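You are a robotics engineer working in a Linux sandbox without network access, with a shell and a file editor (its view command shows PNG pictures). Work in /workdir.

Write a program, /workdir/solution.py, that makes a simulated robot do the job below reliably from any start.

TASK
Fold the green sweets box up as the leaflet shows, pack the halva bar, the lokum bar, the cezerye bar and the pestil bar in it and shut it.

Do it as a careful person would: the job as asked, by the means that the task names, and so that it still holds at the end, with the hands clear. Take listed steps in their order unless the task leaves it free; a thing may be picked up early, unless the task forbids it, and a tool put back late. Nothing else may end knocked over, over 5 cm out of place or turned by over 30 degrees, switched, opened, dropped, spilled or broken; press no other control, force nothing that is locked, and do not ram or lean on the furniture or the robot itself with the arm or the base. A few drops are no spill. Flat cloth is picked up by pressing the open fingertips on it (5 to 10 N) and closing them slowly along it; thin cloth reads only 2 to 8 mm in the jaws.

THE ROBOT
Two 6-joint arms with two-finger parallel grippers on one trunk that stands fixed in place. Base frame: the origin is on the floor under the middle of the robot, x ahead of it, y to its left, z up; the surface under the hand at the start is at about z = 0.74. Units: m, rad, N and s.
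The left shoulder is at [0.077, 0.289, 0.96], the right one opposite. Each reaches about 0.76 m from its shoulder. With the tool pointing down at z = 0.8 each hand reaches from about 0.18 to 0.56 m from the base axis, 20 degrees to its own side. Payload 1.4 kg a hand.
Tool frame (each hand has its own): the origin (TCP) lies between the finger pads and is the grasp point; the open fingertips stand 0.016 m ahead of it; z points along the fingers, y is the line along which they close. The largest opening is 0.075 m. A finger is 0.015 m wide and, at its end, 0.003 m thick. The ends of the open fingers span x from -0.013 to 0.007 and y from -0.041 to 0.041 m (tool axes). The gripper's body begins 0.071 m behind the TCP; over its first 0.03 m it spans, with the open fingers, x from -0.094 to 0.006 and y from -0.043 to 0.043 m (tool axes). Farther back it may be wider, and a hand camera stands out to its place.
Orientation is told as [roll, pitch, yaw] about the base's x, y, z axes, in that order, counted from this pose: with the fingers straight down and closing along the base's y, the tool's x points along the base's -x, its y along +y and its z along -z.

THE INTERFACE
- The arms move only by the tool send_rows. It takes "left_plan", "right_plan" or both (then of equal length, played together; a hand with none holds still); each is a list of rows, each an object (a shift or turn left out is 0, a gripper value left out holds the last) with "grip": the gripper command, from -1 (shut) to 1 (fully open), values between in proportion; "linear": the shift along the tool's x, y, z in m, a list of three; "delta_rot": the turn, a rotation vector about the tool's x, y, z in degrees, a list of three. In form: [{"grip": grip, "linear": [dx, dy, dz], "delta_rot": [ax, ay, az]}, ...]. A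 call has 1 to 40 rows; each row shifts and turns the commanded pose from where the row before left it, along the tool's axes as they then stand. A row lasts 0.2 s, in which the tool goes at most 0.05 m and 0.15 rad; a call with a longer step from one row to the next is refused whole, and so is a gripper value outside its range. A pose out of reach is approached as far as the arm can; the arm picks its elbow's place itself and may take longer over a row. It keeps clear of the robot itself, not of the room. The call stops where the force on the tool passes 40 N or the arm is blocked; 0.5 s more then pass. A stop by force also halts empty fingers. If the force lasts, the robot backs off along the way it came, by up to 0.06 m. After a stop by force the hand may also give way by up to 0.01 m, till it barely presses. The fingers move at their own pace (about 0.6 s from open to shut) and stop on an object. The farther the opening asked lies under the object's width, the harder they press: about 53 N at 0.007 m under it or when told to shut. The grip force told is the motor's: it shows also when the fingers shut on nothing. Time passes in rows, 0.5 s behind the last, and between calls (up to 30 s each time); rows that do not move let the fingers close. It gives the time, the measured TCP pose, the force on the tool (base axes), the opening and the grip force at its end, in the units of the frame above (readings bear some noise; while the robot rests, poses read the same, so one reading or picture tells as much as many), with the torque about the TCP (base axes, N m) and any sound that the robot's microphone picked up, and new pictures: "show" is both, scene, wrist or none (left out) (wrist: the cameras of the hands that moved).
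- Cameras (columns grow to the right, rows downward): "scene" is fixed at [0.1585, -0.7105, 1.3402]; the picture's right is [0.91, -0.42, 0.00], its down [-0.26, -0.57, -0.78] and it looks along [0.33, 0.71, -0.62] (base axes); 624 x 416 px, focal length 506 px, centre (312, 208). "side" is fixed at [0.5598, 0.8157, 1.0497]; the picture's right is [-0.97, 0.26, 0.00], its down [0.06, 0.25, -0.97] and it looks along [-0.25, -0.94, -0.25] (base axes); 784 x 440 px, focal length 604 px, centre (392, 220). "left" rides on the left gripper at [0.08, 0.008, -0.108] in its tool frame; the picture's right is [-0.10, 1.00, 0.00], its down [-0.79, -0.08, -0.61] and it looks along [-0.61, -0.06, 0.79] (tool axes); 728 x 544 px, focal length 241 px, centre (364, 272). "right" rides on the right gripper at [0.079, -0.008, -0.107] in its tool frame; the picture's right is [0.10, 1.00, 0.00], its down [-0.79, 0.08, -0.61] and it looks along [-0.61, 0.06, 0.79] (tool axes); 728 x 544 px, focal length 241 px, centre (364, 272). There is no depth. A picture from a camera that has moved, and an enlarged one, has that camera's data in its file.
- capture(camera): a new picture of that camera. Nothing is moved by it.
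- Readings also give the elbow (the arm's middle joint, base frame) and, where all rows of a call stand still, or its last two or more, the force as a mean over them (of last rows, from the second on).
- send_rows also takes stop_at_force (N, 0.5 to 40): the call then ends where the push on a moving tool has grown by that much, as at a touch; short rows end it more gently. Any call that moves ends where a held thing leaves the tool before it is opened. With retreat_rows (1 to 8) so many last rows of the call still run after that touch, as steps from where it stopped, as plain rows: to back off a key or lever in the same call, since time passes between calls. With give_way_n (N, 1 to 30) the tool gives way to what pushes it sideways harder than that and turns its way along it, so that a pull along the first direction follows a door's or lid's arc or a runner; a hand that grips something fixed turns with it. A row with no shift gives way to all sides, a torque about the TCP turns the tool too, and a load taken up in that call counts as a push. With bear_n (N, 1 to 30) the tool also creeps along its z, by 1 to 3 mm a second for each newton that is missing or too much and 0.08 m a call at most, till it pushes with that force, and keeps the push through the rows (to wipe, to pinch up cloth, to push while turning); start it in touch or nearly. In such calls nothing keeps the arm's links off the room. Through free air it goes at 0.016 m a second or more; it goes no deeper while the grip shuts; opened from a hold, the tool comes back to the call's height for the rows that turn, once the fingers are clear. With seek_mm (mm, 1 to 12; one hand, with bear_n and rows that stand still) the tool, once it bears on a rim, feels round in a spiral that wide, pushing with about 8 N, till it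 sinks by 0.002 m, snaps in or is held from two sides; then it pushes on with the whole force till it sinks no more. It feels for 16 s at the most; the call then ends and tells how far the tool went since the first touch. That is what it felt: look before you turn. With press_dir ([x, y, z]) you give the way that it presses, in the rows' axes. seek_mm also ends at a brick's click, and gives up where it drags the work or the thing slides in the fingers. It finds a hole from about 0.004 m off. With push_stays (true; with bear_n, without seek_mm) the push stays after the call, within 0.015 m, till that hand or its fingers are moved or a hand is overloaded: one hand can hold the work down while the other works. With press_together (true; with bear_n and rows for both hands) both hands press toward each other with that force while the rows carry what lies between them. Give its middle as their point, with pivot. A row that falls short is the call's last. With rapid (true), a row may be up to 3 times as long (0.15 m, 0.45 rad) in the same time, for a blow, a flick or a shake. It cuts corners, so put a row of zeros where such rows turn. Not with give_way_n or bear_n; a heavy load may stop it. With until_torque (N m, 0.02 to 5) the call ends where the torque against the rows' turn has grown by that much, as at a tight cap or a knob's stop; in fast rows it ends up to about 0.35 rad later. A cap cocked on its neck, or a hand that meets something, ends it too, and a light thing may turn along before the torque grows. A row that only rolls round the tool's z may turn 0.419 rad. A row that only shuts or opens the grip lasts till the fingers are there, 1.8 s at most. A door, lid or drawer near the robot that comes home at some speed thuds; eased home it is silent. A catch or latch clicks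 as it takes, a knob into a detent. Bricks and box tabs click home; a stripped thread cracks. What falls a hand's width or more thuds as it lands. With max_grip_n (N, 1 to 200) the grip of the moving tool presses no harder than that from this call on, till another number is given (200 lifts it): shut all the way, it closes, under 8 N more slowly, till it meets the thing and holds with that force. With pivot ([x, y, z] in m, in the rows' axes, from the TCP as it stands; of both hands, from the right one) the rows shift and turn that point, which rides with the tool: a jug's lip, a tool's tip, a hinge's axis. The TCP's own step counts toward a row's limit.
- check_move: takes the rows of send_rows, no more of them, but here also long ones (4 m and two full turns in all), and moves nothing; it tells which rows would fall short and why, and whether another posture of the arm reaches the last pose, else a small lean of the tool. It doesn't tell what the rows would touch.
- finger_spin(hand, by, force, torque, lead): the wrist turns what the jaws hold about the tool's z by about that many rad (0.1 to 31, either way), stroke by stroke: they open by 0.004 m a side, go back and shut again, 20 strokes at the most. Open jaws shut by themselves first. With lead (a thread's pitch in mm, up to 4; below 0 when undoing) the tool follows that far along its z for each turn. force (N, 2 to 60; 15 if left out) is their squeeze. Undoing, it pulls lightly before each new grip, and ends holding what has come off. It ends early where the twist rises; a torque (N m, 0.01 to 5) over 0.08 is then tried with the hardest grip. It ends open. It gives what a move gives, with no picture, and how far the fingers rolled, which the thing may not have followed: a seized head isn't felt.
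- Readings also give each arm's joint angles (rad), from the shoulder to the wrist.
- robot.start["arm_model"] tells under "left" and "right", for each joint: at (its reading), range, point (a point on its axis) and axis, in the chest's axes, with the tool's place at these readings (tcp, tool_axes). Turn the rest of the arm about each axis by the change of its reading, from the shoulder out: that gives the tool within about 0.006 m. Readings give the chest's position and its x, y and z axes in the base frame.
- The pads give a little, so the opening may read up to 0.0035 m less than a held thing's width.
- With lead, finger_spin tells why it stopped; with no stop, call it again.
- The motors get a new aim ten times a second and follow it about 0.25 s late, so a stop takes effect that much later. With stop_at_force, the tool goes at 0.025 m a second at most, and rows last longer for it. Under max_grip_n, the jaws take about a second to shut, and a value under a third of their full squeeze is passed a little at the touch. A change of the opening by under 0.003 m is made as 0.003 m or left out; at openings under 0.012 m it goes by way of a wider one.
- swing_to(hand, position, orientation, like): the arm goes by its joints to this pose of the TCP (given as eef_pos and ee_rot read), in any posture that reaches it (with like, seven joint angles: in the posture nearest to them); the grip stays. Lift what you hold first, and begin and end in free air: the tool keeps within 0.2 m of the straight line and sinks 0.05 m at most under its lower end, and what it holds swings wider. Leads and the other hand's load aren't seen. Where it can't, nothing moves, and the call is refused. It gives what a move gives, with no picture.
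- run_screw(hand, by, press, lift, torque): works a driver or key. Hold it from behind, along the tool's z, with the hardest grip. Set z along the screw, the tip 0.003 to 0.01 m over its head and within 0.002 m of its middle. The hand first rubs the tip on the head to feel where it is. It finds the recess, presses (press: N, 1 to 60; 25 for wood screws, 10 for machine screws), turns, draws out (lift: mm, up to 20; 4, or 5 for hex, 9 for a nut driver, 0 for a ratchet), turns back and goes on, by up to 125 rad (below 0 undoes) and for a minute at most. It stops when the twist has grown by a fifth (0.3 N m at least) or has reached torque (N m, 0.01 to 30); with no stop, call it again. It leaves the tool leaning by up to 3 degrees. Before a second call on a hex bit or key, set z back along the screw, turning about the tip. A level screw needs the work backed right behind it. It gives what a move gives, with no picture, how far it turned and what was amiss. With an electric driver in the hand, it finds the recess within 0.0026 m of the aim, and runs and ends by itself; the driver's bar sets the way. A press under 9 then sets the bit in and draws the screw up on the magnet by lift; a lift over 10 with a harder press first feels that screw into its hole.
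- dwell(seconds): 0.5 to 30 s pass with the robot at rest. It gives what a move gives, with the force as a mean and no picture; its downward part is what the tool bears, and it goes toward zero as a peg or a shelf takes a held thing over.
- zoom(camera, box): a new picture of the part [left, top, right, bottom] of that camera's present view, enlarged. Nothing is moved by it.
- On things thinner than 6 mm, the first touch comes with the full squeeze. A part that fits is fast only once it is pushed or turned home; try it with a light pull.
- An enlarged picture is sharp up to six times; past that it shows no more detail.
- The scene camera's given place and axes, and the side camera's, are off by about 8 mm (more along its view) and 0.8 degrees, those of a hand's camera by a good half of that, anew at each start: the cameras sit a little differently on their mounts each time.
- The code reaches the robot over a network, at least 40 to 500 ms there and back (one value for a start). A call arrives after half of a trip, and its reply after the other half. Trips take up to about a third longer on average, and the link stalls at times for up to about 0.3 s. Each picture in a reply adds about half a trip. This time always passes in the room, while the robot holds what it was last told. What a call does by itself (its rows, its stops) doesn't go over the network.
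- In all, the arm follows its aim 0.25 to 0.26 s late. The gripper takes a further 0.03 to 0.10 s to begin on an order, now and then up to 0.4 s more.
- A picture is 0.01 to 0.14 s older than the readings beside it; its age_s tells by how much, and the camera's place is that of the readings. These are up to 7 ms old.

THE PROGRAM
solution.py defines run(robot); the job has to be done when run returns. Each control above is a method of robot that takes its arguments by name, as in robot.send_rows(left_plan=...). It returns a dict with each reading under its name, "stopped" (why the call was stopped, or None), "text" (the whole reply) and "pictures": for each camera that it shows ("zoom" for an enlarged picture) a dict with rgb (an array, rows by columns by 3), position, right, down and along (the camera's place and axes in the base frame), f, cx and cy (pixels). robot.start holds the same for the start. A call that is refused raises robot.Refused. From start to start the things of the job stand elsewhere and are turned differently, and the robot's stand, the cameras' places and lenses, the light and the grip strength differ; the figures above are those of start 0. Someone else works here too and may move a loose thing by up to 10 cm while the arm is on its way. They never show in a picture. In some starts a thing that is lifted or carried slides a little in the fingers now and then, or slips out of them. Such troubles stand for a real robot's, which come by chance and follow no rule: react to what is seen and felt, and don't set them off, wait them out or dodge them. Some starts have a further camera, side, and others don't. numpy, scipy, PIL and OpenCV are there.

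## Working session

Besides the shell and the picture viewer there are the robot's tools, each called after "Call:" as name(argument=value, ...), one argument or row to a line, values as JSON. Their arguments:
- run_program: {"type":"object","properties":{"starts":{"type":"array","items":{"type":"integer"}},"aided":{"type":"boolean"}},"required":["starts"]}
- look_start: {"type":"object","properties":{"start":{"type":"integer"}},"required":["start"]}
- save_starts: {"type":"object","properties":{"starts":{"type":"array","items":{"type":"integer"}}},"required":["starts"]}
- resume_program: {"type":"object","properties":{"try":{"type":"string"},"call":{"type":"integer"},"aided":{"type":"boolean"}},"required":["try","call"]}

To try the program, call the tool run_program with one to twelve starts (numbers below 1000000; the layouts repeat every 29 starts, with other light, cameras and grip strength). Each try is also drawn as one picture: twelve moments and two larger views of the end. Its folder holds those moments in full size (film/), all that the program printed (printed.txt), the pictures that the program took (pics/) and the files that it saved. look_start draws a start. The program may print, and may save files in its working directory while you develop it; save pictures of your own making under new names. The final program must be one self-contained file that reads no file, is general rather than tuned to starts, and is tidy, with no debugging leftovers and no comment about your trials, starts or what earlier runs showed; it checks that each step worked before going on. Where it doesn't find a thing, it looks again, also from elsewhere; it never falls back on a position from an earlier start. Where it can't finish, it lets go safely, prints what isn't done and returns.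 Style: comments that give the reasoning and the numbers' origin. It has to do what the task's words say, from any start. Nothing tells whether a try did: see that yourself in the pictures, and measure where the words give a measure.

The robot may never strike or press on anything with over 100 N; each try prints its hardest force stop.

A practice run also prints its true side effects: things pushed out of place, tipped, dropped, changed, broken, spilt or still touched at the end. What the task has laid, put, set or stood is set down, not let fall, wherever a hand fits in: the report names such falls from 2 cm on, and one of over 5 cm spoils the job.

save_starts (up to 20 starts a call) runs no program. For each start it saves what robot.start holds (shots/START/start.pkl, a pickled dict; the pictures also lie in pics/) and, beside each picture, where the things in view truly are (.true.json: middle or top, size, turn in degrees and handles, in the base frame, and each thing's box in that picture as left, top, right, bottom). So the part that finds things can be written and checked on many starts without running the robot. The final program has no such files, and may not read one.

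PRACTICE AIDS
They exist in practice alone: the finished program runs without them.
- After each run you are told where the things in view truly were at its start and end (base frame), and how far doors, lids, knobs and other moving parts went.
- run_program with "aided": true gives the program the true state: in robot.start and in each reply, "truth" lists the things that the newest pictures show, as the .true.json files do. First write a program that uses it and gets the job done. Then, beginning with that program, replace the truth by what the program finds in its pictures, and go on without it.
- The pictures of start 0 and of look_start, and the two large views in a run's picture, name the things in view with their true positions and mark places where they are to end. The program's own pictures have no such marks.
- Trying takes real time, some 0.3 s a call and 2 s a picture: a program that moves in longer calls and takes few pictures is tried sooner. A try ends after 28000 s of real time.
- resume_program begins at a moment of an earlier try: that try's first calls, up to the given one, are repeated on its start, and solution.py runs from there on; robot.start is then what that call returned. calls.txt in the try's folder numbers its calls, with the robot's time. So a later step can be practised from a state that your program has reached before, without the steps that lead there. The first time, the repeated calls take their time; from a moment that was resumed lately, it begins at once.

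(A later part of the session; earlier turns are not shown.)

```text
truly, at the start (base frame, m): green sweets box middle [0.464, -0.066, 0.741], turned -7.0 degrees; halva bar middle [0.325, 0.258, 0.749], turned 101.0 degrees; green sweets box inside top [0.465, -0.064, 0.743], turned -7.0 degrees; lokum bar middle [0.646, 0.208, 0.749], turned 42.0 degrees; cezerye bar middle [0.475, -0.354, 0.749], turned 151.0 degrees; pestil bar middle [0.342, -0.355, 0.749], turned -141.0 degrees; green sweets box left front ear middle [0.336, -0.143, 0.741], turned to -0.0 degrees (shut 90.0, open 0.0); green sweets box inner wall middle [0.448, -0.205, 0.741], turned to 0.0 degrees (shut 90.0, open 0.0); green sweets box wall top middle [0.451, -0.18, 0.741], turned to -0.0 degrees (shut 90.0, open 0.0); green sweets box front wall middle [0.454, -0.155, 0.741], turned to -0.0 degrees (shut 90.0, open 0.0); green sweets box left side middle [0.346, -0.052, 0.741], turned to 0.0 degrees (shut 90.0, open 0.0); green sweets box left back ear middle [0.357, 0.036, 0.741], turned to 0.0 degrees (shut 90.0, open 0.0); green sweets box left lid wing middle [0.377, 0.122, 0.741], turned to 0.0 degrees (shut 90.0, open 0.0); green sweets box right front ear middle [0.572, -0.171, 0.741], turned to -0.0 degrees (shut 90.0, open 0.0); green sweets box back wall middle [0.475, 0.023, 0.741], turned to -0.0 degrees (shut 90.0, open 0.0); green sweets box lid middle [0.485, 0.106, 0.741], turned to -0.0 degrees (shut 90.0, open 0.0)
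truly, at the end (base frame, m): green sweets box middle [0.435, -0.049, 0.741], turned -35.0 degrees; green sweets box inside top [0.436, -0.047, 0.743], turned -35.0 degrees; cezerye bar middle [0.422, -0.034, 0.752], turned -126.0 degrees; pestil bar middle [0.387, -0.012, 0.752], turned -125.0 degrees; green sweets box wall top middle [0.399, -0.101, 0.786], turned to 92.3 degrees (shut 90.0, open 0.0); green sweets box front wall middle [0.397, -0.104, 0.764], turned to 89.4 degrees (shut 90.0, open 0.0); green sweets box right front ear middle [0.454, -0.14, 0.764], turned to 89.6 degrees (shut 90.0, open 0.0); green sweets box inner wall middle [0.401, -0.098, 0.764], turned to 86.8 degrees (shut 90.0, open 0.0); green sweets box lid flap middle [0.403, -0.094, 0.77], turned to 87.2 degrees (shut 90.0, open 0.0); green sweets box left lid wing middle [0.362, 0.007, 0.77], turned to 89.9 degrees (shut 90.0, open 0.0); green sweets box lid middle [0.439, -0.043, 0.787], turned to 92.2 degrees (shut 90.0, open 0.0); green sweets box left side middle [0.356, 0.007, 0.764], turned to 89.5 degrees (shut 90.0, open 0.0); green sweets box right lid wing middle [0.513, -0.098, 0.77], turned to 88.5 degrees (shut 90.0, open 0.0); green sweets box right side middle [0.514, -0.104, 0.764], turned to 89.6 degrees (shut 90.0, open 0.0); green sweets box back wall middle [0.474, 0.007, 0.764], turned to 87.1 degrees (shut 90.0, open 0.0)
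truly, parts that move: green sweets box left front ear turns from 90 (shut) to 0 (open) degrees: -0 at the start, -27.3 to 155.6 on the way, 89.6 at the end; green sweets box inner wall turns from 90 (shut) to 0 (open) degrees: 0 at the start, -0.1 to 109.3 on the way, 86.8 at the end; green sweets box wall top turns from 90 (shut) to 0 (open) degrees: -0 at the start, -0 to 97.4 on the way, 92.3 at the end; green sweets box front wall turns from 90 (shut) to 0 (open) degrees: -0 at the start, -0.1 to 91.7 on the way, 89.4 at the end; green sweets box left side turns from 90 (shut) to 0 (open) degrees: 0 at the start, 0 to 145.2 on the way, 89.5 at the end; green sweets box left back ear turns from 90 (shut) to 0 (open) degrees: 0 at the start, -27.3 to 156.5 on the way, 89.3 at the end; green sweets box left lid wing turns from 90 (shut) to 0 (open) degrees: 0 at the start, 0 to 165.6 on the way, 89.9 at the end; green sweets box right front ear turns from 90 (shut) to 0 (open) degrees: -0 at the start, -32.5 to 154.9 on the way, 89.6 at the end
   14 s: side- edge, try 1
   54 s: side-, try 1
  138 s: side+ edge, try 1
  206 s: side+, try 1
  274 s: side+, try 2
  319 s: fear+, try 1
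  426 s: fear-, try 1
  477 s: bear+, try 1
  540 s: bear-, try 1
  598 s: side+ upright, try 1
  628 s: side- upright, try 1
  650 s: inner edge, try 1
  676 s: front, try 1
  743 s: roll, try 1
  863 s: roll, try 2
  931 s: flap edge, try 1
         the box has moved
  955 s: flap edge, try 2
  983 s: flap, try 1
 1054 s: wing+ edge, try 1
 1116 s: wing+ edge, try 2
 1142 s: wing+, try 1
 1214 s: wing- edge, try 1
 1256 s: wing-, try 1
 1323 s: halva, try 1
 1386 s: lokum, try 1
         the lokum bar has moved
 1409 s: lokum, try 2
 1464 s: cezerye, try 1
 1520 s: pestil, try 1
 1572 s: lift, try 1
 1661 s: raise, try 1
 1730 s: shut, try 1
The box is folded, packed and shut.

start 1022: the program ran to its end; ended at 75 s after 34 calls; force stops 0; side effects: none; picture: runs/104_start1022/film.png
truly, at the start (base frame, m): green sweets box middle [0.394, -0.186, 0.741], turned 9.0 degrees; halva bar middle [0.297, 0.228, 0.749], turned 61.0 degrees; green sweets box inside top [0.394, -0.184, 0.743], turned 9.0 degrees; lokum bar middle [0.627, 0.201, 0.749], turned -118.0 degrees; cezerye bar middle [0.319, -0.429, 0.749], turned -13.0 degrees; pestil bar middle [0.487, -0.405, 0.749], turned -77.0 degrees; green sweets box left front ear middle [0.291, -0.295, 0.741], turned to -0.0 degrees (shut 90.0, open 0.0); green sweets box left lid wing middle [0.259, -0.029, 0.741], turned to 0.0 degrees (shut 90.0, open 0.0); green sweets box lid flap middle [0.354, 0.064, 0.741], turned to 0.0 degrees (shut 90.0, open 0.0); green sweets box left side middle [0.276, -0.205, 0.741], turned to 0.0 degrees (shut 90.0, open 0.0); green sweets box lid middle [0.367, -0.015, 0.741], turned to -0.0 degrees (shut 90.0, open 0.0); green sweets box front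 wall middle [0.408, -0.274, 0.741], turned to -0.0 degrees (shut 90.0, open 0.0); green sweets box wall top middle [0.412, -0.299, 0.741], turned to -0.0 degrees (shut 90.0, open 0.0); green sweets box left back ear middle [0.263, -0.117, 0.741], turned to 0.0 degrees (shut 90.0, open 0.0); green sweets box inner wall middle [0.416, -0.324, 0.741], turned to 0.0 degrees (shut 90.0, open 0.0); green sweets box back wall middle [0.38, -0.097, 0.741], turned to -0.0 degrees (shut 90.0, open 0.0)
truly, at the end (base frame, m): green sweets box middle [0.394, -0.186, 0.741], turned 9.0 degrees; halva bar middle [0.297, 0.228, 0.749], turned 61.0 degrees; green sweets box inside top [0.394, -0.184, 0.743], turned 9.0 degrees; lokum bar middle [0.627, 0.201, 0.749], turned -118.0 degrees; cezerye bar middle [0.319, -0.429, 0.749], turned -13.0 degrees; pestil bar middle [0.487, -0.405, 0.749], turned -77.0 degrees; green sweets box left front ear middle [0.291, -0.295, 0.741], turned to -0.0 degrees (shut 90.0, open 0.0); green sweets box left side middle [0.276, -0.205, 0.741], turned to 0.0 degrees (shut 90.0, open 0.0); green sweets box front wall middle [0.408, -0.274, 0.741], turned to -0.0 degrees (shut 90.0, open 0.0); green sweets box wall top middle [0.412, -0.299, 0.741], turned to -0.0 degrees (shut 90.0, open 0.0); green sweets box inner wall middle [0.416, -0.324, 0.741], turned to 0.0 degrees (shut 90.0, open 0.0); green sweets box left back ear middle [0.263, -0.117, 0.741], turned to 0.0 degrees (shut 90.0, open 0.0); green sweets box back wall middle [0.38, -0.097, 0.741], turned to -0.0 degrees (shut 90.0, open 0.0); green sweets box right front ear middle [0.526, -0.257, 0.741], turned to -0.0 degrees (shut 90.0, open 0.0); green sweets box lid flap middle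 [0.354, 0.064, 0.741], turned to 0.0 degrees (shut 90.0, open 0.0); green sweets box right side middle [0.512, -0.167, 0.741], turned to 0.0 degrees (shut 90.0, open 0.0)
truly, parts that move: green sweets box left front ear turns from 90 (shut) to 0 (open) degrees: -0 at the start, -0 to -0 on the way, -0 at the end; green sweets box left lid wing turns from 90 (shut) to 0 (open) degrees: 0 at the start, 0 to 0 on the way, 0 at the end; green sweets box lid flap turns from 90 (shut) to 0 (open) degrees: 0 at the start, 0 to 0 on the way, 0 at the end; green sweets box left side turns from 90 (shut) to 0 (open) degrees: 0 at the start, 0 to 0 on the way, 0 at the end; green sweets box lid turns from 90 (shut) to 0 (open) degrees: -0 at the start, -0 to -0 on the way, -0 at the end; green sweets box front wall turns from 90 (shut) to 0 (open) degrees: -0 at the start, -0 to -0 on the way, -0 at the end; green sweets box wall top turns from 90 (shut) to 0 (open) degrees: -0 at the start, -0 to -0 on the way, -0 at the end; green sweets box left back ear turns from 90 (shut) to 0 (open) degrees: 0 at the start, 0 to 0 on the way, 0 at the end
Stopped: the blank, the leaflet or a bar was not found. Not done: fold the box, pack the halva bar, pack the lokum bar, pack the cezerye bar, pack the pestil bar, shut the lid.

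start 1023: the program ran to its end; ended at 2059 s after 1266 calls; force stops 1, the hardest at 40 N; side effects: none; picture: runs/104_start1023/film.png
truly, at the start (base frame, m): green sweets box middle [0.271, 0.104, 0.741], turned 28.0 degrees; halva bar middle [0.246, 0.457, 0.749], turned -128.0 degrees; green sweets box inside top [0.27, 0.106, 0.743], turned 28.0 degrees; lokum bar middle [0.309, 0.372, 0.749], turned -176.0 degrees; cezerye bar middle [0.217, -0.242, 0.749], turned -153.0 degrees; pestil bar middle [0.392, -0.223, 0.749], turned -116.0 degrees; green sweets box wall top middle [0.326, 0.003, 0.741], turned to -0.0 degrees (shut 90.0, open 0.0); green sweets box left front ear middle [0.21, -0.033, 0.741], turned to -0.0 degrees (shut 90.0, open 0.0); green sweets box inner wall middle [0.338, -0.019, 0.741], turned to -0.0 degrees (shut 90.0, open 0.0); green sweets box front wall middle [0.313, 0.026, 0.741], turned to -0.0 degrees (shut 90.0, open 0.0); green sweets box left side middle [0.166, 0.048, 0.741], turned to 0.0 degrees (shut 90.0, open 0.0); green sweets box right back ear middle [0.333, 0.239, 0.741], turned to 0.0 degrees (shut 90.0, open 0.0); green sweets box right lid wing middle [0.282, 0.311, 0.741], turned to 0.0 degrees (shut 90.0, open 0.0); green sweets box right front ear middle [0.419, 0.08, 0.741], turned to -0.0 degrees (shut 90.0, open 0.0); green sweets box back wall middle [0.228, 0.183, 0.741], turned to -0.0 degrees (shut 90.0, open 0.0); green sweets box lid middle [0.188, 0.257, 0.741], turned to -0.0 degrees (shut 90.0, open 0.0)
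truly, at the end (base frame, m): green sweets box middle [0.34, 0.019, 0.741], turned -37.0 degrees; pestil bar middle [0.293, 0.058, 0.752], turned -127.0 degrees; green sweets box left back ear middle [0.321, 0.113, 0.764], turned to 89.5 degrees (shut 90.0, open 0.0); green sweets box left lid wing middle [0.269, 0.078, 0.767], turned to 90.9 degrees (shut 90.0, open 0.0); green sweets box left side middle [0.263, 0.077, 0.764], turned to 89.6 degrees (shut 90.0, open 0.0); green sweets box back wall middle [0.38, 0.073, 0.764], turned to 87.5 degrees (shut 90.0, open 0.0); green sweets box wall top middle [0.302, -0.032, 0.787], turned to 87.8 degrees (shut 90.0, open 0.0); green sweets box front wall middle [0.3, -0.034, 0.764], turned to 89.3 degrees (shut 90.0, open 0.0); green sweets box lid middle [0.344, 0.025, 0.784], turned to 94.9 degrees (shut 90.0, open 0.0); green sweets box inner wall middle [0.304, -0.028, 0.765], turned to 91.3 degrees (shut 90.0, open 0.0); green sweets box right side middle [0.417, -0.039, 0.764], turned to 89.6 degrees (shut 90.0, open 0.0); green sweets box right lid wing middle [0.416, -0.032, 0.767], turned to 89.6 degrees (shut 90.0, open 0.0); leaflet middle [0.666, 0.138, 0.873], turned -100.0 degrees
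truly, parts that move: green sweets box wall top turns from 90 (shut) to 0 (open) degrees: -0 at the start, -0 to 91.6 on the way, 87.8 at the end; green sweets box left front ear turns from 90 (shut) to 0 (open) degrees: -0 at the start, -14.2 to 155 on the way, 89.6 at the end; green sweets box inner wall turns from 90 (shut) to 0 (open) degrees: -0 at the start, -0 to 126 on the way, 91.3 at the end; green sweets box front wall turns from 90 (shut) to 0 (open) degrees: -0 at the start, -0.1 to 90.7 on the way, 89.3 at the end; green sweets box left side turns from 90 (shut) to 0 (open) degrees: 0 at the start, 0 to 139.6 on the way, 89.6 at the end; green sweets box right back ear turns from 90 (shut) to 0 (open) degrees: 0 at the start, -33.3 to 160.9 on the way, 90.6 at the end; green sweets box right lid wing turns from 90 (shut) to 0 (open) degrees: 0 at the start, 0 to 161.1 on the way, 89.6 at the end; green sweets box right front ear turns from 90 (shut) to 0 (open) degrees: -0 at the start, -33.3 to 155 on the way, 89.6 at the end
   13 s: side+ edge, try 1
   47 s: side+, try 1
  117 s: side+, try 2
  178 s: side- edge, try 1
  240 s: side-, try 1
  349 s: side-, try 2
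  402 s: fear+, try 1
  465 s: fear-, try 1
  514 s: bear+, try 1
  579 s: bear-, try 1
  639 s: side+ upright, try 1
  670 s: side- upright, try 1
  688 s: inner edge, try 1
  718 s: front, try 1
  778 s: roll, try 1
  890 s: flap edge, try 1
  922 s: flap, try 1
         the box has moved
  959 s: flap, try 2
 1011 s: wing+ edge, try 1
 1046 s: wing+, try 1
 1112 s: wing- edge, try 1
 1180 s: wing-, try 1
 1249 s: wing-, try 2
 1293 s: halva, try 1
 1362 s: lokum, try 1
 1426 s: cezerye, try 1
 1490 s: cezerye, try 2
 1546 s: pestil, try 1
 1598 s: lift, try 1
 1656 s: raise, try 1
 1721 s: shut, try 1
 1815 s: shut, try 2
         out of reach
 1853 s: shut, try 3
         out of reach
 1886 s: shut, try 4
         out of reach
 1920 s: shut, try 5
         out of reach
 1953 s: shut, try 6
         out of reach
 1986 s: shut, try 7
         out of reach
 2019 s: shut, try 8
         out of reach
The box is folded, packed and shut.

start 1024: the program ran to its end; ended at 2404 s after 1389 calls; force stops 1, the hardest at 92 N; side effects: none; picture: runs/104_start1024/film.png
truly, at the start (base frame, m): green sweets box middle [0.361, -0.109, 0.741], turned -140.0 degrees; halva bar middle [0.289, 0.234, 0.749], turned -108.0 degrees; green sweets box inside top [0.362, -0.11, 0.743], turned -140.0 degrees; lokum bar middle [0.635, 0.156, 0.749], turned -15.0 degrees; cezerye bar middle [0.299, -0.319, 0.749], turned -2.0 degrees; pestil bar middle [0.474, -0.473, 0.749], turned 10.0 degrees; green sweets box inner wall middle [0.271, -0.001, 0.741], turned to 0.0 degrees (shut 90.0, open 0.0); green sweets box wall top middle [0.287, -0.021, 0.741], turned to -0.0 degrees (shut 90.0, open 0.0); green sweets box front wall middle [0.304,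 -0.04, 0.741], turned to -0.0 degrees (shut 90.0, open 0.0); green sweets box right back ear middle [0.327, -0.253, 0.741], turned to 0.0 degrees (shut 90.0, open 0.0); green sweets box right lid wing middle [0.391, -0.313, 0.741], turned to 0.0 degrees (shut 90.0, open 0.0); green sweets box left front ear middle [0.393, 0.038, 0.741], turned to -0.0 degrees (shut 90.0, open 0.0); green sweets box right front ear middle [0.211, -0.115, 0.741], turned to -0.0 degrees (shut 90.0, open 0.0); green sweets box right side middle [0.27, -0.185, 0.741], turned to 0.0 degrees (shut 90.0, open 0.0); green sweets box back wall middle [0.419, -0.177, 0.741], turned to -0.0 degrees (shut 90.0, open 0.0); green sweets box lid middle [0.473, -0.241, 0.741], turned to -0.0 degrees (shut 90.0, open 0.0)
truly, at the end (base frame, m): green sweets box middle [0.367, -0.139, 0.741], turned -8.0 degrees; green sweets box wall top middle [0.358, -0.202, 0.787], turned to 87.2 degrees (shut 90.0, open 0.0); green sweets box front wall middle [0.358, -0.205, 0.764], turned to 89.3 degrees (shut 90.0, open 0.0); green sweets box inner wall middle [0.359, -0.198, 0.765], turned to 91.9 degrees (shut 90.0, open 0.0); green sweets box lid flap middle [0.359, -0.194, 0.765], turned to 85.4 degrees (shut 90.0, open 0.0); green sweets box lid middle [0.367, -0.132, 0.785], turned to 94.2 degrees (shut 90.0, open 0.0); green sweets box left lid wing middle [0.276, -0.122, 0.768], turned to 91.8 degrees (shut 90.0, open 0.0); green sweets box left side middle [0.271, -0.126, 0.764], turned to 89.4 degrees (shut 90.0, open 0.0); green sweets box right lid wing middle [0.458, -0.146, 0.768], turned to 89.6 degrees (shut 90.0, open 0.0); green sweets box right side middle [0.462, -0.152, 0.764], turned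 to 89.4 degrees (shut 90.0, open 0.0); green sweets box left back ear middle [0.304, -0.067, 0.764], turned to 89.4 degrees (shut 90.0, open 0.0); green sweets box back wall middle [0.375, -0.072, 0.764], turned to 87.3 degrees (shut 90.0, open 0.0)
truly, parts that move: green sweets box inner wall turns from 90 (shut) to 0 (open) degrees: 0 at the start, 0 to 125.4 on the way, 91.9 at the end; green sweets box wall top turns from 90 (shut) to 0 (open) degrees: -0 at the start, -0 to 91.8 on the way, 87.2 at the end; green sweets box front wall turns from 90 (shut) to 0 (open) degrees: -0 at the start, -8.9 to 93 on the way, 89.3 at the end; green sweets box right back ear turns from 90 (shut) to 0 (open) degrees: 0 at the start, -8.6 to 157.1 on the way, 90.1 at the end; green sweets box right lid wing turns from 90 (shut) to 0 (open) degrees: 0 at the start, 0 to 163.7 on the way, 89.6 at the end; green sweets box left front ear turns from 90 (shut) to 0 (open) degrees: -0 at the start, -45.8 to 154.2 on the way, 89.6 at the end; green sweets box right front ear turns from 90 (shut) to 0 (open) degrees: -0 at the start, -8.6 to 155.2 on the way, 89.6 at the end; green sweets box right side turns from 90 (shut) to 0 (open) degrees: 0 at the start, 0 to 136.6 on the way, 89.4 at the end
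   14 s: side- edge, try 1
   60 s: side- edge, try 2
  100 s: side-, try 1
  184 s: side-, try 2
  253 s: side+ edge, try 1
  284 s: side+ edge, try 2
  311 s: side+, try 1
  383 s: fear+, try 1
  494 s: fear+, try 2
  546 s: fear-, try 1
  622 s: fear-, try 2
  678 s: bear+, try 1
  741 s: bear-, try 1
  811 s: side+ upright, try 1
  837 s: inner edge, try 1
  914 s: front, try 1
  981 s: side- upright, try 1
 1008 s: curl, try 1
 1061 s: roll, try 1
 1126 s: flap edge, try 1
 1158 s: flap edge, try 2
 1186 s: flap, try 1
 1252 s: wing+ edge, try 1
 1287 s: wing+, try 1
 1360 s: wing- edge, try 1
 1430 s: wing-, try 1
 1507 s: wing-, try 2
 1552 s: halva, try 1
 1628 s: lokum, try 1
 1690 s: cezerye, try 1
 1746 s: pestil, try 1
 1802 s: lift, try 1
 1888 s: raise, try 1
 2005 s: shut, try 1
 2121 s: shut, try 2
         out of reach
 2159 s: shut, try 3
         out of reach
 2192 s: shut, try 4
         out of reach
 2226 s: shut, try 5
         out of reach
 2260 s: shut, try 6
         out of reach
 2294 s: shut, try 7
         out of reach
 2328 s: shut, try 8
         out of reach
 2362 s: shut, try 9
         out of reach
Stopped: the step "shut" has failed again and again. Not done: shut the lid.

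start 1025: the program ran to its end; ended at 2470 s after 1545 calls; force stops 0; side effects: none; picture: runs/104_start1025/film.png
truly, at the start (base frame, m): green sweets box middle [0.274, -0.087, 0.741], turned 8.0 degrees; halva bar middle [0.289, 0.244, 0.749], turned 74.0 degrees; green sweets box inside top [0.274, -0.086, 0.743], turned 8.0 degrees; lokum bar middle [0.488, 0.239, 0.749], turned -68.0 degrees; cezerye bar middle [0.249, -0.402, 0.749], turned -151.0 degrees; pestil bar middle [0.36, -0.46, 0.749], turned -68.0 degrees; green sweets box inner wall middle [0.293, -0.227, 0.741], turned to 0.0 degrees (shut 90.0, open 0.0); green sweets box wall top middle [0.29, -0.201, 0.741], turned to -0.0 degrees (shut 90.0, open 0.0); green sweets box front wall middle [0.286, -0.176, 0.741], turned to -0.0 degrees (shut 90.0, open 0.0); green sweets box right front ear middle [0.404, -0.162, 0.741], turned to -0.0 degrees (shut 90.0, open 0.0); green sweets box left front ear middle [0.168, -0.194, 0.741], turned to -0.0 degrees (shut 90.0, open 0.0); green sweets box lid middle [0.25, 0.084, 0.741], turned to -0.0 degrees (shut 90.0, open 0.0); green sweets box back wall middle [0.262, 0.001, 0.741], turned to -0.0 degrees (shut 90.0, open 0.0); green sweets box right side middle [0.392, -0.071, 0.741], turned to 0.0 degrees (shut 90.0, open 0.0); green sweets box right lid wing middle [0.358, 0.102, 0.741], turned to 0.0 degrees (shut 90.0, open 0.0); green sweets box right back ear middle [0.38, 0.017, 0.741], turned to 0.0 degrees (shut 90.0, open 0.0)
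truly, at the end (base frame, m): green sweets box middle [0.317, -0.003, 0.741], turned -7.0 degrees; green sweets box wall top middle [0.309, -0.066, 0.787], turned to 88.7 degrees (shut 90.0, open 0.0); green sweets box front wall middle [0.308, -0.069, 0.764], turned to 89.3 degrees (shut 90.0, open 0.0); green sweets box lid flap middle [0.31, -0.057, 0.781], turned to 90.3 degrees (shut 90.0, open 0.0); green sweets box left back ear middle [0.255, 0.069, 0.764], turned to 89.3 degrees (shut 90.0, open 0.0); green sweets box inner wall middle [0.309, -0.062, 0.765], turned to 90.4 degrees (shut 90.0, open 0.0); green sweets box right front ear middle [0.377, -0.075, 0.764], turned to 89.6 degrees (shut 90.0, open 0.0); green sweets box back wall middle [0.326, 0.064, 0.764], turned to 86.7 degrees (shut 90.0, open 0.0); green sweets box lid middle [0.318, 0.005, 0.793], turned to 87.5 degrees (shut 90.0, open 0.0); green sweets box left lid wing middle [0.226, 0.012, 0.776], turned to 90.2 degrees (shut 90.0, open 0.0); green sweets box left side middle [0.221, 0.01, 0.764], turned to 89.2 degrees (shut 90.0, open 0.0); green sweets box right side middle [0.413, -0.016, 0.764], turned to 89.3 degrees (shut 90.0, open 0.0); leaflet middle [0.616, -0.125, 0.873], turned -82.0 degrees
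truly, parts that move: green sweets box inner wall turns from 90 (shut) to 0 (open) degrees: 0 at the start, 0 to 126.1 on the way, 90.4 at the end; green sweets box wall top turns from 90 (shut) to 0 (open) degrees: -0 at the start, -0 to 91.2 on the way, 88.7 at the end; green sweets box front wall turns from 90 (shut) to 0 (open) degrees: -0 at the start, -0.1 to 90.7 on the way, 89.3 at the end; green sweets box right front ear turns from 90 (shut) to 0 (open) degrees: -0 at the start, -29.3 to 152.5 on the way, 89.6 at the end; green sweets box left front ear turns from 90 (shut) to 0 (open) degrees: -0 at the start, -16.7 to 156.4 on the way, 89.6 at the end; green sweets box lid turns from 90 (shut) to 0 (open) degrees: -0 at the start, -0.1 to 87.7 on the way, 87.5 at the end; green sweets box back wall turns from 90 (shut) to 0 (open) degrees: -0 at the start, -0.6 to 90.6 on the way, 86.7 at the end; green sweets box right side turns from 90 (shut) to 0 (open) degrees: 0 at the start, 0 to 140.9 on the way, 89.3 at the end
   14 s: side+ edge, try 1
   54 s: side+, try 1
  147 s: side+, try 2
  215 s: side- edge, try 1
  292 s: side-, try 1
  399 s: side-, try 2
  439 s: fear+, try 1
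  546 s: fear-, try 1
  657 s: bear+, try 1
  722 s: bear-, try 1
  828 s: side+ upright, try 1
  859 s: side- upright, try 1
  876 s: inner edge, try 1
  903 s: front, try 1
  966 s: roll, try 1
 1039 s: flap edge, try 1
 1074 s: flap, try 1
 1135 s: wing+ edge, try 1
 1172 s: wing+, try 1
 1243 s: wing- edge, try 1
 1283 s: wing- edge, try 2
 1307 s: wing- edge, try 3
 1374 s: wing-, try 1
 1484 s: wing-, try 2
 1538 s: wing-, try 3
 1590 s: halva, try 1
 1663 s: lokum, try 1
 1725 s: cezerye, try 1
 1784 s: pestil, try 1
         the pestil bar is not in the jaws
 1829 s: pestil, try 2
 1894 s: lift, try 1
 1996 s: raise, try 1
 2061 s: shut, try 1
         the flap is outside
 2160 s: shut, try 2
         the flap is outside
 2281 s: shut, try 3
         out of reach
 2317 s: shut, try 4
         out of reach
 2351 s: shut, try 5
         out of reach
 2384 s: press, try 1
 2426 s: press, try 2
The box is folded, packed and shut.

start 1026: the program ran to its end; ended at 1979 s after 1184 calls; force stops 0; side effects: none; picture: runs/104_start1026/film.png
truly, at the start (base frame, m): green sweets box middle [0.473, -0.054, 0.741], turned -31.0 degrees; halva bar middle [0.406, 0.384, 0.749], turned 176.0 degrees; green sweets box inside top [0.473, -0.053, 0.743], turned -31.0 degrees; lokum bar middle [0.561, 0.328, 0.749], turned -172.0 degrees; cezerye bar middle [0.334, -0.245, 0.749], turned 63.0 degrees; pestil bar middle [0.441, -0.326, 0.749], turned -10.0 degrees; green sweets box left back ear middle [0.417, 0.083, 0.741], turned to 0.0 degrees (shut 90.0, open 0.0); green sweets box left side middle [0.371, 0.008, 0.741], turned to 0.0 degrees (shut 90.0, open 0.0); green sweets box left lid wing middle [0.471, 0.153, 0.741], turned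 to 0.0 degrees (shut 90.0, open 0.0); green sweets box left front ear middle [0.323, -0.071, 0.741], turned to -0.0 degrees (shut 90.0, open 0.0); green sweets box back wall middle [0.519, 0.022, 0.741], turned to -0.0 degrees (shut 90.0, open 0.0); green sweets box lid middle [0.562, 0.094, 0.741], turned to -0.0 degrees (shut 90.0, open 0.0); green sweets box front wall middle [0.426, -0.13, 0.741], turned to -0.0 degrees (shut 90.0, open 0.0); green sweets box wall top middle [0.413, -0.153, 0.741], turned to -0.0 degrees (shut 90.0, open 0.0); green sweets box inner wall middle [0.4, -0.174, 0.741], turned to 0.0 degrees (shut 90.0, open 0.0); green sweets box lid flap middle [0.603, 0.162, 0.741], turned to 0.0 degrees (shut 90.0, open 0.0)
truly, at the end (base frame, m): green sweets box middle [0.436, -0.055, 0.741], turned -31.0 degrees; green sweets box inside top [0.437, -0.054, 0.743], turned -31.0 degrees; pestil bar middle [0.388, -0.019, 0.752], turned 60.0 degrees; green sweets box wall top middle [0.404, -0.11, 0.787], turned to 90.6 degrees (shut 90.0, open 0.0); green sweets box front wall middle [0.402, -0.113, 0.764], turned to 89.3 degrees (shut 90.0, open 0.0); green sweets box inner wall middle [0.406, -0.107, 0.764], turned to 88.5 degrees (shut 90.0, open 0.0); green sweets box left front ear middle [0.345, -0.076, 0.764], turned to 89.6 degrees (shut 90.0, open 0.0); green sweets box lid flap middle [0.408, -0.103, 0.762], turned to 84.1 degrees (shut 90.0, open 0.0); green sweets box lid middle [0.44, -0.049, 0.783], turned to 95.5 degrees (shut 90.0, open 0.0); green sweets box left back ear middle [0.407, 0.035, 0.764], turned to 89.4 degrees (shut 90.0, open 0.0); green sweets box left side middle [0.353, -0.006, 0.764], turned to 89.7 degrees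 (shut 90.0, open 0.0); green sweets box right side middle [0.519, -0.104, 0.764], turned to 89.7 degrees (shut 90.0, open 0.0); green sweets box left lid wing middle [0.36, -0.004, 0.766], turned to 90.5 degrees (shut 90.0, open 0.0); green sweets box back wall middle [0.471, 0.003, 0.764], turned to 87.6 degrees (shut 90.0, open 0.0)
truly, parts that move: green sweets box left back ear turns from 90 (shut) to 0 (open) degrees: 0 at the start, -33.2 to 157.5 on the way, 89.4 at the end; green sweets box left side turns from 90 (shut) to 0 (open) degrees: 0 at the start, 0 to 143 on the way, 89.7 at the end; green sweets box left lid wing turns from 90 (shut) to 0 (open) degrees: 0 at the start, 0 to 172 on the way, 90.5 at the end; green sweets box left front ear turns from 90 (shut) to 0 (open) degrees: -0 at the start, -33.1 to 160.2 on the way, 89.6 at the end; green sweets box back wall turns from 90 (shut) to 0 (open) degrees: -0 at the start, -0.7 to 90.6 on the way, 87.6 at the end; green sweets box lid turns from 90 (shut) to 0 (open) degrees: -0 at the start, -0 to 95.5 on the way, 95.5 at the end; green sweets box front wall turns from 90 (shut) to 0 (open) degrees: -0 at the start, -0.1 to 91 on the way, 89.3 at the end; green sweets box wall top turns from 90 (shut) to 0 (open) degrees: -0 at the start, -0 to 92.8 on the way, 90.6 at the end
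   15 s: side- edge, try 1
   56 s: side-, try 1
  140 s: side-, try 2
  190 s: side+ edge, try 1
  223 s: side+ edge, try 2
  251 s: side+, try 1
  329 s: fear+, try 1
  390 s: fear-, try 1
  454 s: bear+, try 1
  568 s: bear-, try 1
  693 s: fear-, try 2
  746 s: side+ upright, try 1
  772 s: inner edge, try 1
  808 s: side- upright, try 1
  835 s: front, try 1
  896 s: roll, try 1
 1019 s: flap edge, try 1
 1052 s: flap edge, try 2
 1080 s: flap, try 1
 1151 s: wing+ edge, try 1
 1219 s: wing+ edge, try 2
 1246 s: wing+, try 1
 1321 s: wing- edge, try 1
 1357 s: wing-, try 1
 1438 s: halva, try 1
 1508 s: lokum, try 1
 1568 s: cezerye, try 1
 1625 s: pestil, try 1
 1686 s: lift, try 1
 1782 s: raise, try 1
 1848 s: shut, try 1
The box is folded, packed and shut.

start 1027: the program ran to its end; ended at 1757 s after 1143 calls; force stops 0; side effects: none; picture: runs/104_start1027/film.png
truly, at the start (base frame, m): green sweets box middle [0.37, 0.008, 0.741], turned 1.0 degrees; halva bar middle [0.567, 0.266, 0.749], turned -8.0 degrees; green sweets box inside top [0.37, 0.01, 0.743], turned 1.0 degrees; lokum bar middle [0.356, 0.365, 0.749], turned 61.0 degrees; cezerye bar middle [0.582, -0.415, 0.749], turned 62.0 degrees; pestil bar middle [0.287, -0.271, 0.749], turned -114.0 degrees; green sweets box inner wall middle [0.372, -0.132, 0.741], turned to 0.0 degrees (shut 90.0, open 0.0); green sweets box wall top middle [0.371, -0.107, 0.741], turned to -0.0 degrees (shut 90.0, open 0.0); green sweets box front wall middle [0.371, -0.081, 0.741], turned to -0.0 degrees (shut 90.0, open 0.0); green sweets box left front ear middle [0.252, -0.085, 0.741], turned to -0.0 degrees (shut 90.0, open 0.0); green sweets box back wall middle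 [0.368, 0.098, 0.741], turned to -0.0 degrees (shut 90.0, open 0.0); green sweets box left back ear middle [0.25, 0.095, 0.741], turned to 0.0 degrees (shut 90.0, open 0.0); green sweets box right front ear middle [0.49, -0.082, 0.741], turned to -0.0 degrees (shut 90.0, open 0.0); green sweets box left lid wing middle [0.258, 0.183, 0.741], turned to 0.0 degrees (shut 90.0, open 0.0); green sweets box lid middle [0.367, 0.182, 0.741], turned to -0.0 degrees (shut 90.0, open 0.0); green sweets box left side middle [0.251, 0.007, 0.741], turned to 0.0 degrees (shut 90.0, open 0.0)
truly, at the end (base frame, m): green sweets box middle [0.353, 0.023, 0.741], turned -27.0 degrees; green sweets box inside top [0.353, 0.024, 0.743], turned -27.0 degrees; green sweets box left lid wing middle [0.273, 0.069, 0.767], turned to 89.9 degrees (shut 90.0, open 0.0); green sweets box back wall middle [0.383, 0.083, 0.764], turned to 87.4 degrees (shut 90.0, open 0.0); green sweets box left side middle [0.267, 0.066, 0.764], turned to 89.7 degrees (shut 90.0, open 0.0); green sweets box right front ear middle [0.385, -0.065, 0.764], turned to 89.6 degrees (shut 90.0, open 0.0); green sweets box wall top middle [0.324, -0.034, 0.787], turned to 90.5 degrees (shut 90.0, open 0.0); green sweets box front wall middle [0.322, -0.037, 0.764], turned to 89.3 degrees (shut 90.0, open 0.0); green sweets box lid middle [0.356, 0.029, 0.783], turned to 95.4 degrees (shut 90.0, open 0.0); green sweets box inner wall middle [0.326, -0.031, 0.764], turned to 88.6 degrees (shut 90.0, open 0.0); green sweets box lid flap middle [0.328, -0.027, 0.762], turned to 84.1 degrees (shut 90.0, open 0.0); green sweets box right side middle [0.439, -0.021, 0.764], turned to 89.7 degrees (shut 90.0, open 0.0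); green sweets box right lid wing middle [0.437, -0.014, 0.767], turned to 89.8 degrees (shut 90.0, open 0.0)
truly, parts that move: green sweets box inner wall turns from 90 (shut) to 0 (open) degrees: 0 at the start, 0 to 126.1 on the way, 88.6 at the end; green sweets box wall top turns from 90 (shut) to 0 (open) degrees: -0 at the start, -0 to 92.2 on the way, 90.5 at the end; green sweets box front wall turns from 90 (shut) to 0 (open) degrees: -0 at the start, -0.1 to 90.7 on the way, 89.3 at the end; green sweets box left front ear turns from 90 (shut) to 0 (open) degrees: -0 at the start, -15 to 154.5 on the way, 89.6 at the end; green sweets box back wall turns from 90 (shut) to 0 (open) degrees: -0 at the start, -0.4 to 90.6 on the way, 87.4 at the end; green sweets box left back ear turns from 90 (shut) to 0 (open) degrees: 0 at the start, -15 to 156.6 on the way, 89.4 at the end; green sweets box right front ear turns from 90 (shut) to 0 (open) degrees: -0 at the start, -24.7 to 154.5 on the way, 89.6 at the end; green sweets box left lid wing turns from 90 (shut) to 0 (open) degrees: 0 at the start, 0 to 160.5 on the way, 89.9 at the end
   14 s: side+ edge, try 1
   57 s: side+ edge, try 2
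   94 s: side+, try 1
  189 s: side- edge, try 1
  252 s: side-, try 1
  311 s: side-, try 2
  364 s: fear+, try 1
  423 s: fear-, try 1
  528 s: bear+, try 1
  590 s: bear-, try 1
  655 s: side+ upright, try 1
  686 s: side- upright, try 1
  707 s: inner edge, try 1
  738 s: front, try 1
  806 s: roll, try 1
  880 s: flap edge, try 1
  913 s: flap, try 1
  977 s: wing+ edge, try 1
 1013 s: wing+, try 1
 1083 s: wing- edge, try 1
 1144 s: wing-, try 1
 1211 s: wing-, try 2
 1259 s: wing-, try 3
 1297 s: halva, try 1
 1368 s: lokum, try 1
 1431 s: cezerye, try 1
 1487 s: pestil, try 1
 1537 s: lift, try 1
 1592 s: raise, try 1
 1658 s: shut, try 1
The box is folded, packed and shut.

start 1028: the program ran to its end; ended at 2198 s after 1303 calls; force stops 0; side effects: none; picture: runs/104_start1028/film.png
truly, at the start (base frame, m): green sweets box middle [0.394, -0.13, 0.741], turned -13.0 degrees; halva bar middle [0.338, 0.217, 0.749], turned 172.0 degrees; green sweets box inside top [0.394, -0.128, 0.743], turned -13.0 degrees; lokum bar middle [0.488, 0.262, 0.749], turned -65.0 degrees; cezerye bar middle [0.325, -0.442, 0.749], turned 76.0 degrees; pestil bar middle [0.547, -0.359, 0.749], turned 13.0 degrees; green sweets box left back ear middle [0.298, -0.016, 0.741], turned to 0.0 degrees (shut 90.0, open 0.0); green sweets box left lid wing middle [0.328, 0.067, 0.741], turned to 0.0 degrees (shut 90.0, open 0.0); green sweets box left side middle [0.278, -0.102, 0.741], turned to 0.0 degrees (shut 90.0, open 0.0); green sweets box wall top middle [0.368, -0.242, 0.741], turned to -0.0 degrees (shut 90.0, open 0.0); green sweets box front wall middle [0.374, -0.216, 0.741], turned to -0.0 degrees (shut 90.0, open 0.0); green sweets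 box inner wall middle [0.362, -0.266, 0.741], turned to 0.0 degrees (shut 90.0, open 0.0); green sweets box left front ear middle [0.257, -0.192, 0.741], turned to -0.0 degrees (shut 90.0, open 0.0); green sweets box back wall middle [0.414, -0.043, 0.741], turned to -0.0 degrees (shut 90.0, open 0.0); green sweets box lid middle [0.434, 0.039, 0.741], turned to -0.0 degrees (shut 90.0, open 0.0); green sweets box lid flap middle [0.452, 0.117, 0.741], turned to 0.0 degrees (shut 90.0, open 0.0)
truly, at the end (base frame, m): green sweets box middle [0.405, -0.085, 0.741], turned -13.0 degrees; green sweets box inside top [0.405, -0.083, 0.743], turned -13.0 degrees; pestil bar middle [0.421, -0.09, 0.752], turned 77.0 degrees; green sweets box wall top middle [0.391, -0.147, 0.786], turned to 91.5 degrees (shut 90.0, open 0.0); green sweets box front wall middle [0.39, -0.15, 0.764], turned to 89.3 degrees (shut 90.0, open 0.0); green sweets box inner wall middle [0.392, -0.143, 0.764], turned to 87.6 degrees (shut 90.0, open 0.0); green sweets box right front ear middle [0.457, -0.162, 0.764], turned to 89.6 degrees (shut 90.0, open 0.0); green sweets box lid middle [0.406, -0.078, 0.783], turned to 95.7 degrees (shut 90.0, open 0.0); green sweets box left side middle [0.311, -0.064, 0.764], turned to 89.8 degrees (shut 90.0, open 0.0); green sweets box left lid wing middle [0.316, -0.059, 0.766], turned to 89.4 degrees (shut 90.0, open 0.0); green sweets box right side middle [0.499, -0.106, 0.764], turned to 89.8 degrees (shut 90.0, open 0.0); green sweets box right lid wing middle [0.496, -0.1, 0.766], turned to 90.3 degrees (shut 90.0, open 0.0); green sweets box left back ear middle [0.35, -0.007, 0.764], turned to 89.4 degrees (shut 90.0, open 0.0); green sweets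 box back wall middle [0.42, -0.019, 0.764], turned to 87.4 degrees (shut 90.0, open 0.0); green sweets box right back ear middle [0.488, -0.039, 0.764], turned to 89.4 degrees (shut 90.0, open 0.0)
truly, parts that move: green sweets box left back ear turns from 90 (shut) to 0 (open) degrees: 0 at the start, -18.6 to 163.8 on the way, 89.4 at the end; green sweets box left lid wing turns from 90 (shut) to 0 (open) degrees: 0 at the start, 0 to 162.2 on the way, 89.4 at the end; green sweets box left side turns from 90 (shut) to 0 (open) degrees: 0 at the start, 0 to 141.1 on the way, 89.8 at the end; green sweets box wall top turns from 90 (shut) to 0 (open) degrees: -0 at the start, -0 to 93.2 on the way, 91.5 at the end; green sweets box front wall turns from 90 (shut) to 0 (open) degrees: -0 at the start, -0.1 to 90.7 on the way, 89.3 at the end; green sweets box inner wall turns from 90 (shut) to 0 (open) degrees: 0 at the start, 0 to 126.2 on the way, 87.6 at the end; green sweets box left front ear turns from 90 (shut) to 0 (open) degrees: -0 at the start, -18.7 to 157.8 on the way, 89.6 at the end; green sweets box back wall turns from 90 (shut) to 0 (open) degrees: -0 at the start, -0.4 to 90.6 on the way, 87.4 at the end
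   17 s: side+ edge, try 1
   60 s: side+, try 1
  139 s: side- edge, try 1
  177 s: side-, try 1
  298 s: fear+, try 1
  366 s: fear-, try 1
  438 s: bear+, try 1
  508 s: bear-, try 1
  578 s: side+ upright, try 1
  604 s: side- upright, try 1
  630 s: inner edge, try 1
  664 s: front, try 1
  746 s: roll, try 1
  826 s: flap edge, try 1
  861 s: flap, try 1
  986 s: bear-, try 2
 1046 s: wing+ edge, try 1
 1121 s: wing+, try 1
 1201 s: wing- edge, try 1
 1237 s: wing-, try 1
 1356 s: wing-, try 2
 1410 s: wing-, try 3
 1453 s: halva, try 1
 1524 s: wing-, try 4
 1586 s: lokum, try 1
 1655 s: cezerye, try 1
 1723 s: pestil, try 1
 1779 s: lift, try 1
 1879 s: raise, try 1
 2001 s: shut, try 1
 2112 s: press, try 1
 2150 s: press, try 2
The box is folded, packed and shut.

start 1029: the program ran to its end; ended at 1854 s after 1251 calls; force stops 0; side effects: none; picture: runs/104_start1029/film.png
truly, at the start (base frame, m): green sweets box middle [0.413, -0.053, 0.741], turned -14.0 degrees; halva bar middle [0.384, 0.423, 0.749], turned -171.0 degrees; green sweets box inside top [0.414, -0.052, 0.743], turned -14.0 degrees; lokum bar middle [0.324, 0.331, 0.749], turned 84.0 degrees; cezerye bar middle [0.503, -0.273, 0.749], turned 87.0 degrees; pestil bar middle [0.329, -0.303, 0.749], turned 100.0 degrees; green sweets box left lid wing middle [0.351, 0.144, 0.741], turned to 0.0 degrees (shut 90.0, open 0.0); green sweets box left front ear middle [0.276, -0.113, 0.741], turned to -0.0 degrees (shut 90.0, open 0.0); green sweets box left side middle [0.298, -0.024, 0.741], turned to 0.0 degrees (shut 90.0, open 0.0); green sweets box front wall middle [0.392, -0.14, 0.741], turned to -0.0 degrees (shut 90.0, open 0.0); green sweets box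 wall top middle [0.385, -0.165, 0.741], turned to -0.0 degrees (shut 90.0, open 0.0); green sweets box inner wall middle [0.379, -0.19, 0.741], turned to 0.0 degrees (shut 90.0, open 0.0); green sweets box left back ear middle [0.32, 0.062, 0.741], turned to 0.0 degrees (shut 90.0, open 0.0); green sweets box lid middle [0.456, 0.115, 0.741], turned to -0.0 degrees (shut 90.0, open 0.0); green sweets box lid flap middle [0.475, 0.192, 0.741], turned to 0.0 degrees (shut 90.0, open 0.0); green sweets box back wall middle [0.435, 0.033, 0.741], turned to -0.0 degrees (shut 90.0, open 0.0)
truly, at the end (base frame, m): green sweets box middle [0.398, -0.037, 0.741], turned -30.0 degrees; green sweets box inside top [0.399, -0.035, 0.743], turned -30.0 degrees; cezerye bar middle [0.45, -0.064, 0.752], turned -120.0 degrees; green sweets box wall top middle [0.366, -0.092, 0.787], turned to 90.0 degrees (shut 90.0, open 0.0); green sweets box right front ear middle [0.425, -0.126, 0.764], turned to 89.6 degrees (shut 90.0, open 0.0); green sweets box front wall middle [0.364, -0.094, 0.764], turned to 89.3 degrees (shut 90.0, open 0.0); green sweets box inner wall middle [0.368, -0.088, 0.764], turned to 89.1 degrees (shut 90.0, open 0.0); green sweets box lid flap middle [0.37, -0.084, 0.763], turned to 84.5 degrees (shut 90.0, open 0.0); green sweets box left back ear middle [0.369, 0.054, 0.764], turned to 89.4 degrees (shut 90.0, open 0.0); green sweets box lid middle [0.402, -0.031, 0.784], turned to 95.0 degrees (shut 90.0, open 0.0); green sweets box right side middle [0.481, -0.086, 0.764], turned to 89.7 degrees (shut 90.0, open 0.0); green sweets box left lid wing middle [0.321, 0.014, 0.767], turned to 89.5 degrees (shut 90.0, open 0.0); green sweets box left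 side middle [0.315, 0.012, 0.764], turned to 89.7 degrees (shut 90.0, open 0.0); green sweets box back wall middle [0.432, 0.022, 0.764], turned to 87.4 degrees (shut 90.0, open 0.0); green sweets box right back ear middle [0.492, -0.018, 0.764], turned to 89.4 degrees (shut 90.0, open 0.0)
truly, parts that move: green sweets box left lid wing turns from 90 (shut) to 0 (open) degrees: 0 at the start, 0 to 166.2 on the way, 89.5 at the end; green sweets box left front ear turns from 90 (shut) to 0 (open) degrees: -0 at the start, -21.2 to 156.3 on the way, 89.6 at the end; green sweets box left side turns from 90 (shut) to 0 (open) degrees: 0 at the start, 0 to 142.2 on the way, 89.7 at the end; green sweets box front wall turns from 90 (shut) to 0 (open) degrees: -0 at the start, -0.1 to 90.8 on the way, 89.3 at the end; green sweets box wall top turns from 90 (shut) to 0 (open) degrees: -0 at the start, -0 to 91.6 on the way, 90 at the end; green sweets box inner wall turns from 90 (shut) to 0 (open) degrees: 0 at the start, 0 to 127.9 on the way, 89.1 at the end; green sweets box left back ear turns from 90 (shut) to 0 (open) degrees: 0 at the start, -21.2 to 160.2 on the way, 89.4 at the end; green sweets box lid turns from 90 (shut) to 0 (open) degrees: -0 at the start, -0.1 to 95.2 on the way, 95 at the end
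   13 s: side- edge, try 1
   51 s: side-, try 1
  134 s: side-, try 2
  180 s: side+ edge, try 1
  214 s: side+ edge, try 2
  240 s: side+, try 1
  321 s: fear+, try 1
  373 s: fear-, try 1
  434 s: bear+, try 1
  500 s: bear-, try 1
  567 s: side+ upright, try 1
  591 s: side- upright, try 1
  612 s: inner edge, try 1
  639 s: inner edge, try 2
  665 s: front, try 1
  724 s: front, try 2
  768 s: roll, try 1
  836 s: flap edge, try 1
         the box has moved
  860 s: flap edge, try 2
  886 s: flap, try 1
  947 s: wing+ edge, try 1
 1009 s: wing+, try 1
 1076 s: wing- edge, try 1
 1113 s: wing-, try 1
 1226 s: wing-, try 2
 1269 s: halva, try 1
 1336 s: wing-, try 3
 1391 s: lokum, try 1
 1456 s: cezerye, try 1
         the cezerye bar has moved
 1478 s: cezerye, try 2
 1536 s: pestil, try 1
 1595 s: lift, try 1
 1677 s: raise, try 1
 1738 s: shut, try 1
The box is folded, packed and shut.

start 1030: the program ran to its end; ended at 2461 s after 1286 calls; force stops 0; side effects: none; picture: runs/104_start1030/film.png
truly, at the start (base frame, m): green sweets box middle [0.365, 0.065, 0.741], turned 28.0 degrees; halva bar middle [0.304, 0.377, 0.749], turned 157.0 degrees; green sweets box inside top [0.364, 0.066, 0.743], turned 28.0 degrees; lokum bar middle [0.495, 0.341, 0.749], turned 20.0 degrees; cezerye bar middle [0.277, -0.311, 0.749], turned 161.0 degrees; pestil bar middle [0.287, -0.205, 0.749], turned 159.0 degrees; green sweets box left front ear middle [0.303, -0.072, 0.741], turned to -0.0 degrees (shut 90.0, open 0.0); green sweets box left side middle [0.26, 0.009, 0.741], turned to 0.0 degrees (shut 90.0, open 0.0); green sweets box left back ear middle [0.218, 0.088, 0.741], turned to 0.0 degrees (shut 90.0, open 0.0); green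 sweets box front wall middle [0.407, -0.014, 0.741], turned to -0.0 degrees (shut 90.0, open 0.0); green sweets box wall top middle [0.419, -0.037, 0.741], turned to -0.0 degrees (shut 90.0, open 0.0); green sweets box inner wall middle [0.431, -0.06, 0.741], turned to -0.0 degrees (shut 90.0, open 0.0); green sweets box back wall middle [0.323, 0.144, 0.741], turned to -0.0 degrees (shut 90.0, open 0.0); green sweets box left lid wing middle [0.187, 0.17, 0.741], turned to 0.0 degrees (shut 90.0, open 0.0); green sweets box right front ear middle [0.513, 0.039, 0.741], turned to -0.0 degrees (shut 90.0, open 0.0); green sweets box right side middle [0.47, 0.12, 0.741], turned to 0.0 degrees (shut 90.0, open 0.0)
truly, at the end (base frame, m): green sweets box middle [0.36, 0.026, 0.741], turned -29.0 degrees; green sweets box inside top [0.36, 0.027, 0.743], turned -29.0 degrees; green sweets box left back ear middle [0.328, 0.116, 0.764], turned to 89.3 degrees (shut 90.0, open 0.0); green sweets box left lid wing middle [0.281, 0.073, 0.772], turned to 90.0 degrees (shut 90.0, open 0.0); green sweets box left side middle [0.275, 0.072, 0.764], turned to 89.5 degrees (shut 90.0, open 0.0); green sweets box right front ear middle [0.389, -0.063, 0.764], turned to 89.6 degrees (shut 90.0, open 0.0); green sweets box back wall middle [0.392, 0.085, 0.764], turned to 87.0 degrees (shut 90.0, open 0.0); green sweets box wall top middle [0.329, -0.03, 0.786], turned to 90.7 degrees (shut 90.0, open 0.0); green sweets box front wall middle [0.327, -0.033, 0.764], turned to 89.3 degrees (shut 90.0, open 0.0); green sweets box lid flap middle [0.333, -0.023, 0.773], turned to 88.3 degrees (shut 90.0, open 0.0); green sweets box inner wall middle [0.331, -0.027, 0.764], turned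 to 88.4 degrees (shut 90.0, open 0.0); green sweets box lid middle [0.363, 0.032, 0.789], turned to 90.8 degrees (shut 90.0, open 0.0); green sweets box left front ear middle [0.269, 0.003, 0.764], turned to 89.6 degrees (shut 90.0, open 0.0); green sweets box right side middle [0.444, -0.021, 0.764], turned to 89.5 degrees (shut 90.0, open 0.0); leaflet middle [0.688, -0.119, 0.873], turned -101.0 degrees
truly, parts that move: green sweets box left front ear turns from 90 (shut) to 0 (open) degrees: -0 at the start, -23.7 to 155.1 on the way, 89.6 at the end; green sweets box left side turns from 90 (shut) to 0 (open) degrees: 0 at the start, 0 to 142.8 on the way, 89.5 at the end; green sweets box left back ear turns from 90 (shut) to 0 (open) degrees: 0 at the start, -23.7 to 157 on the way, 89.3 at the end; green sweets box front wall turns from 90 (shut) to 0 (open) degrees: -0 at the start, -0.1 to 90.7 on the way, 89.3 at the end; green sweets box wall top turns from 90 (shut) to 0 (open) degrees: -0 at the start, -0.4 to 92.7 on the way, 90.7 at the end; green sweets box inner wall turns from 90 (shut) to 0 (open) degrees: -0 at the start, -0 to 130.9 on the way, 88.4 at the end; green sweets box back wall turns from 90 (shut) to 0 (open) degrees: -0 at the start, -0.3 to 90.6 on the way, 87 at the end; green sweets box left lid wing turns from 90 (shut) to 0 (open) degrees: 0 at the start, 0 to 159.9 on the way, 90 at the end
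   19 s: side+ edge, try 1
   66 s: side+, try 1
  168 s: side- edge, try 1
  208 s: side-, try 1
  339 s: side-, try 2
  391 s: fear+, try 1
  529 s: fear-, try 1
  611 s: bear+, try 1
  695 s: bear-, try 1
  825 s: side- upright, try 1
  861 s: side+ upright, try 1
  885 s: inner edge, try 1
  924 s: inner edge, try 2
 1009 s: front, try 1
 1093 s: front, try 2
 1162 s: roll, try 1
 1305 s: flap edge, try 1
         the box has moved
 1333 s: flap edge, try 2
 1362 s: flap, try 1
 1444 s: wing+ edge, try 1
 1493 s: wing+, try 1
 1625 s: wing+, try 2
 1691 s: wing- edge, try 1
 1776 s: wing-, try 1
 1868 s: halva, try 1
 1951 s: lokum, try 1
 2034 s: cezerye, try 1
 2102 s: pestil, try 1
 2170 s: lift, try 1
 2241 s: raise, try 1
 2324 s: shut, try 1
The box is folded, packed and shut.
```

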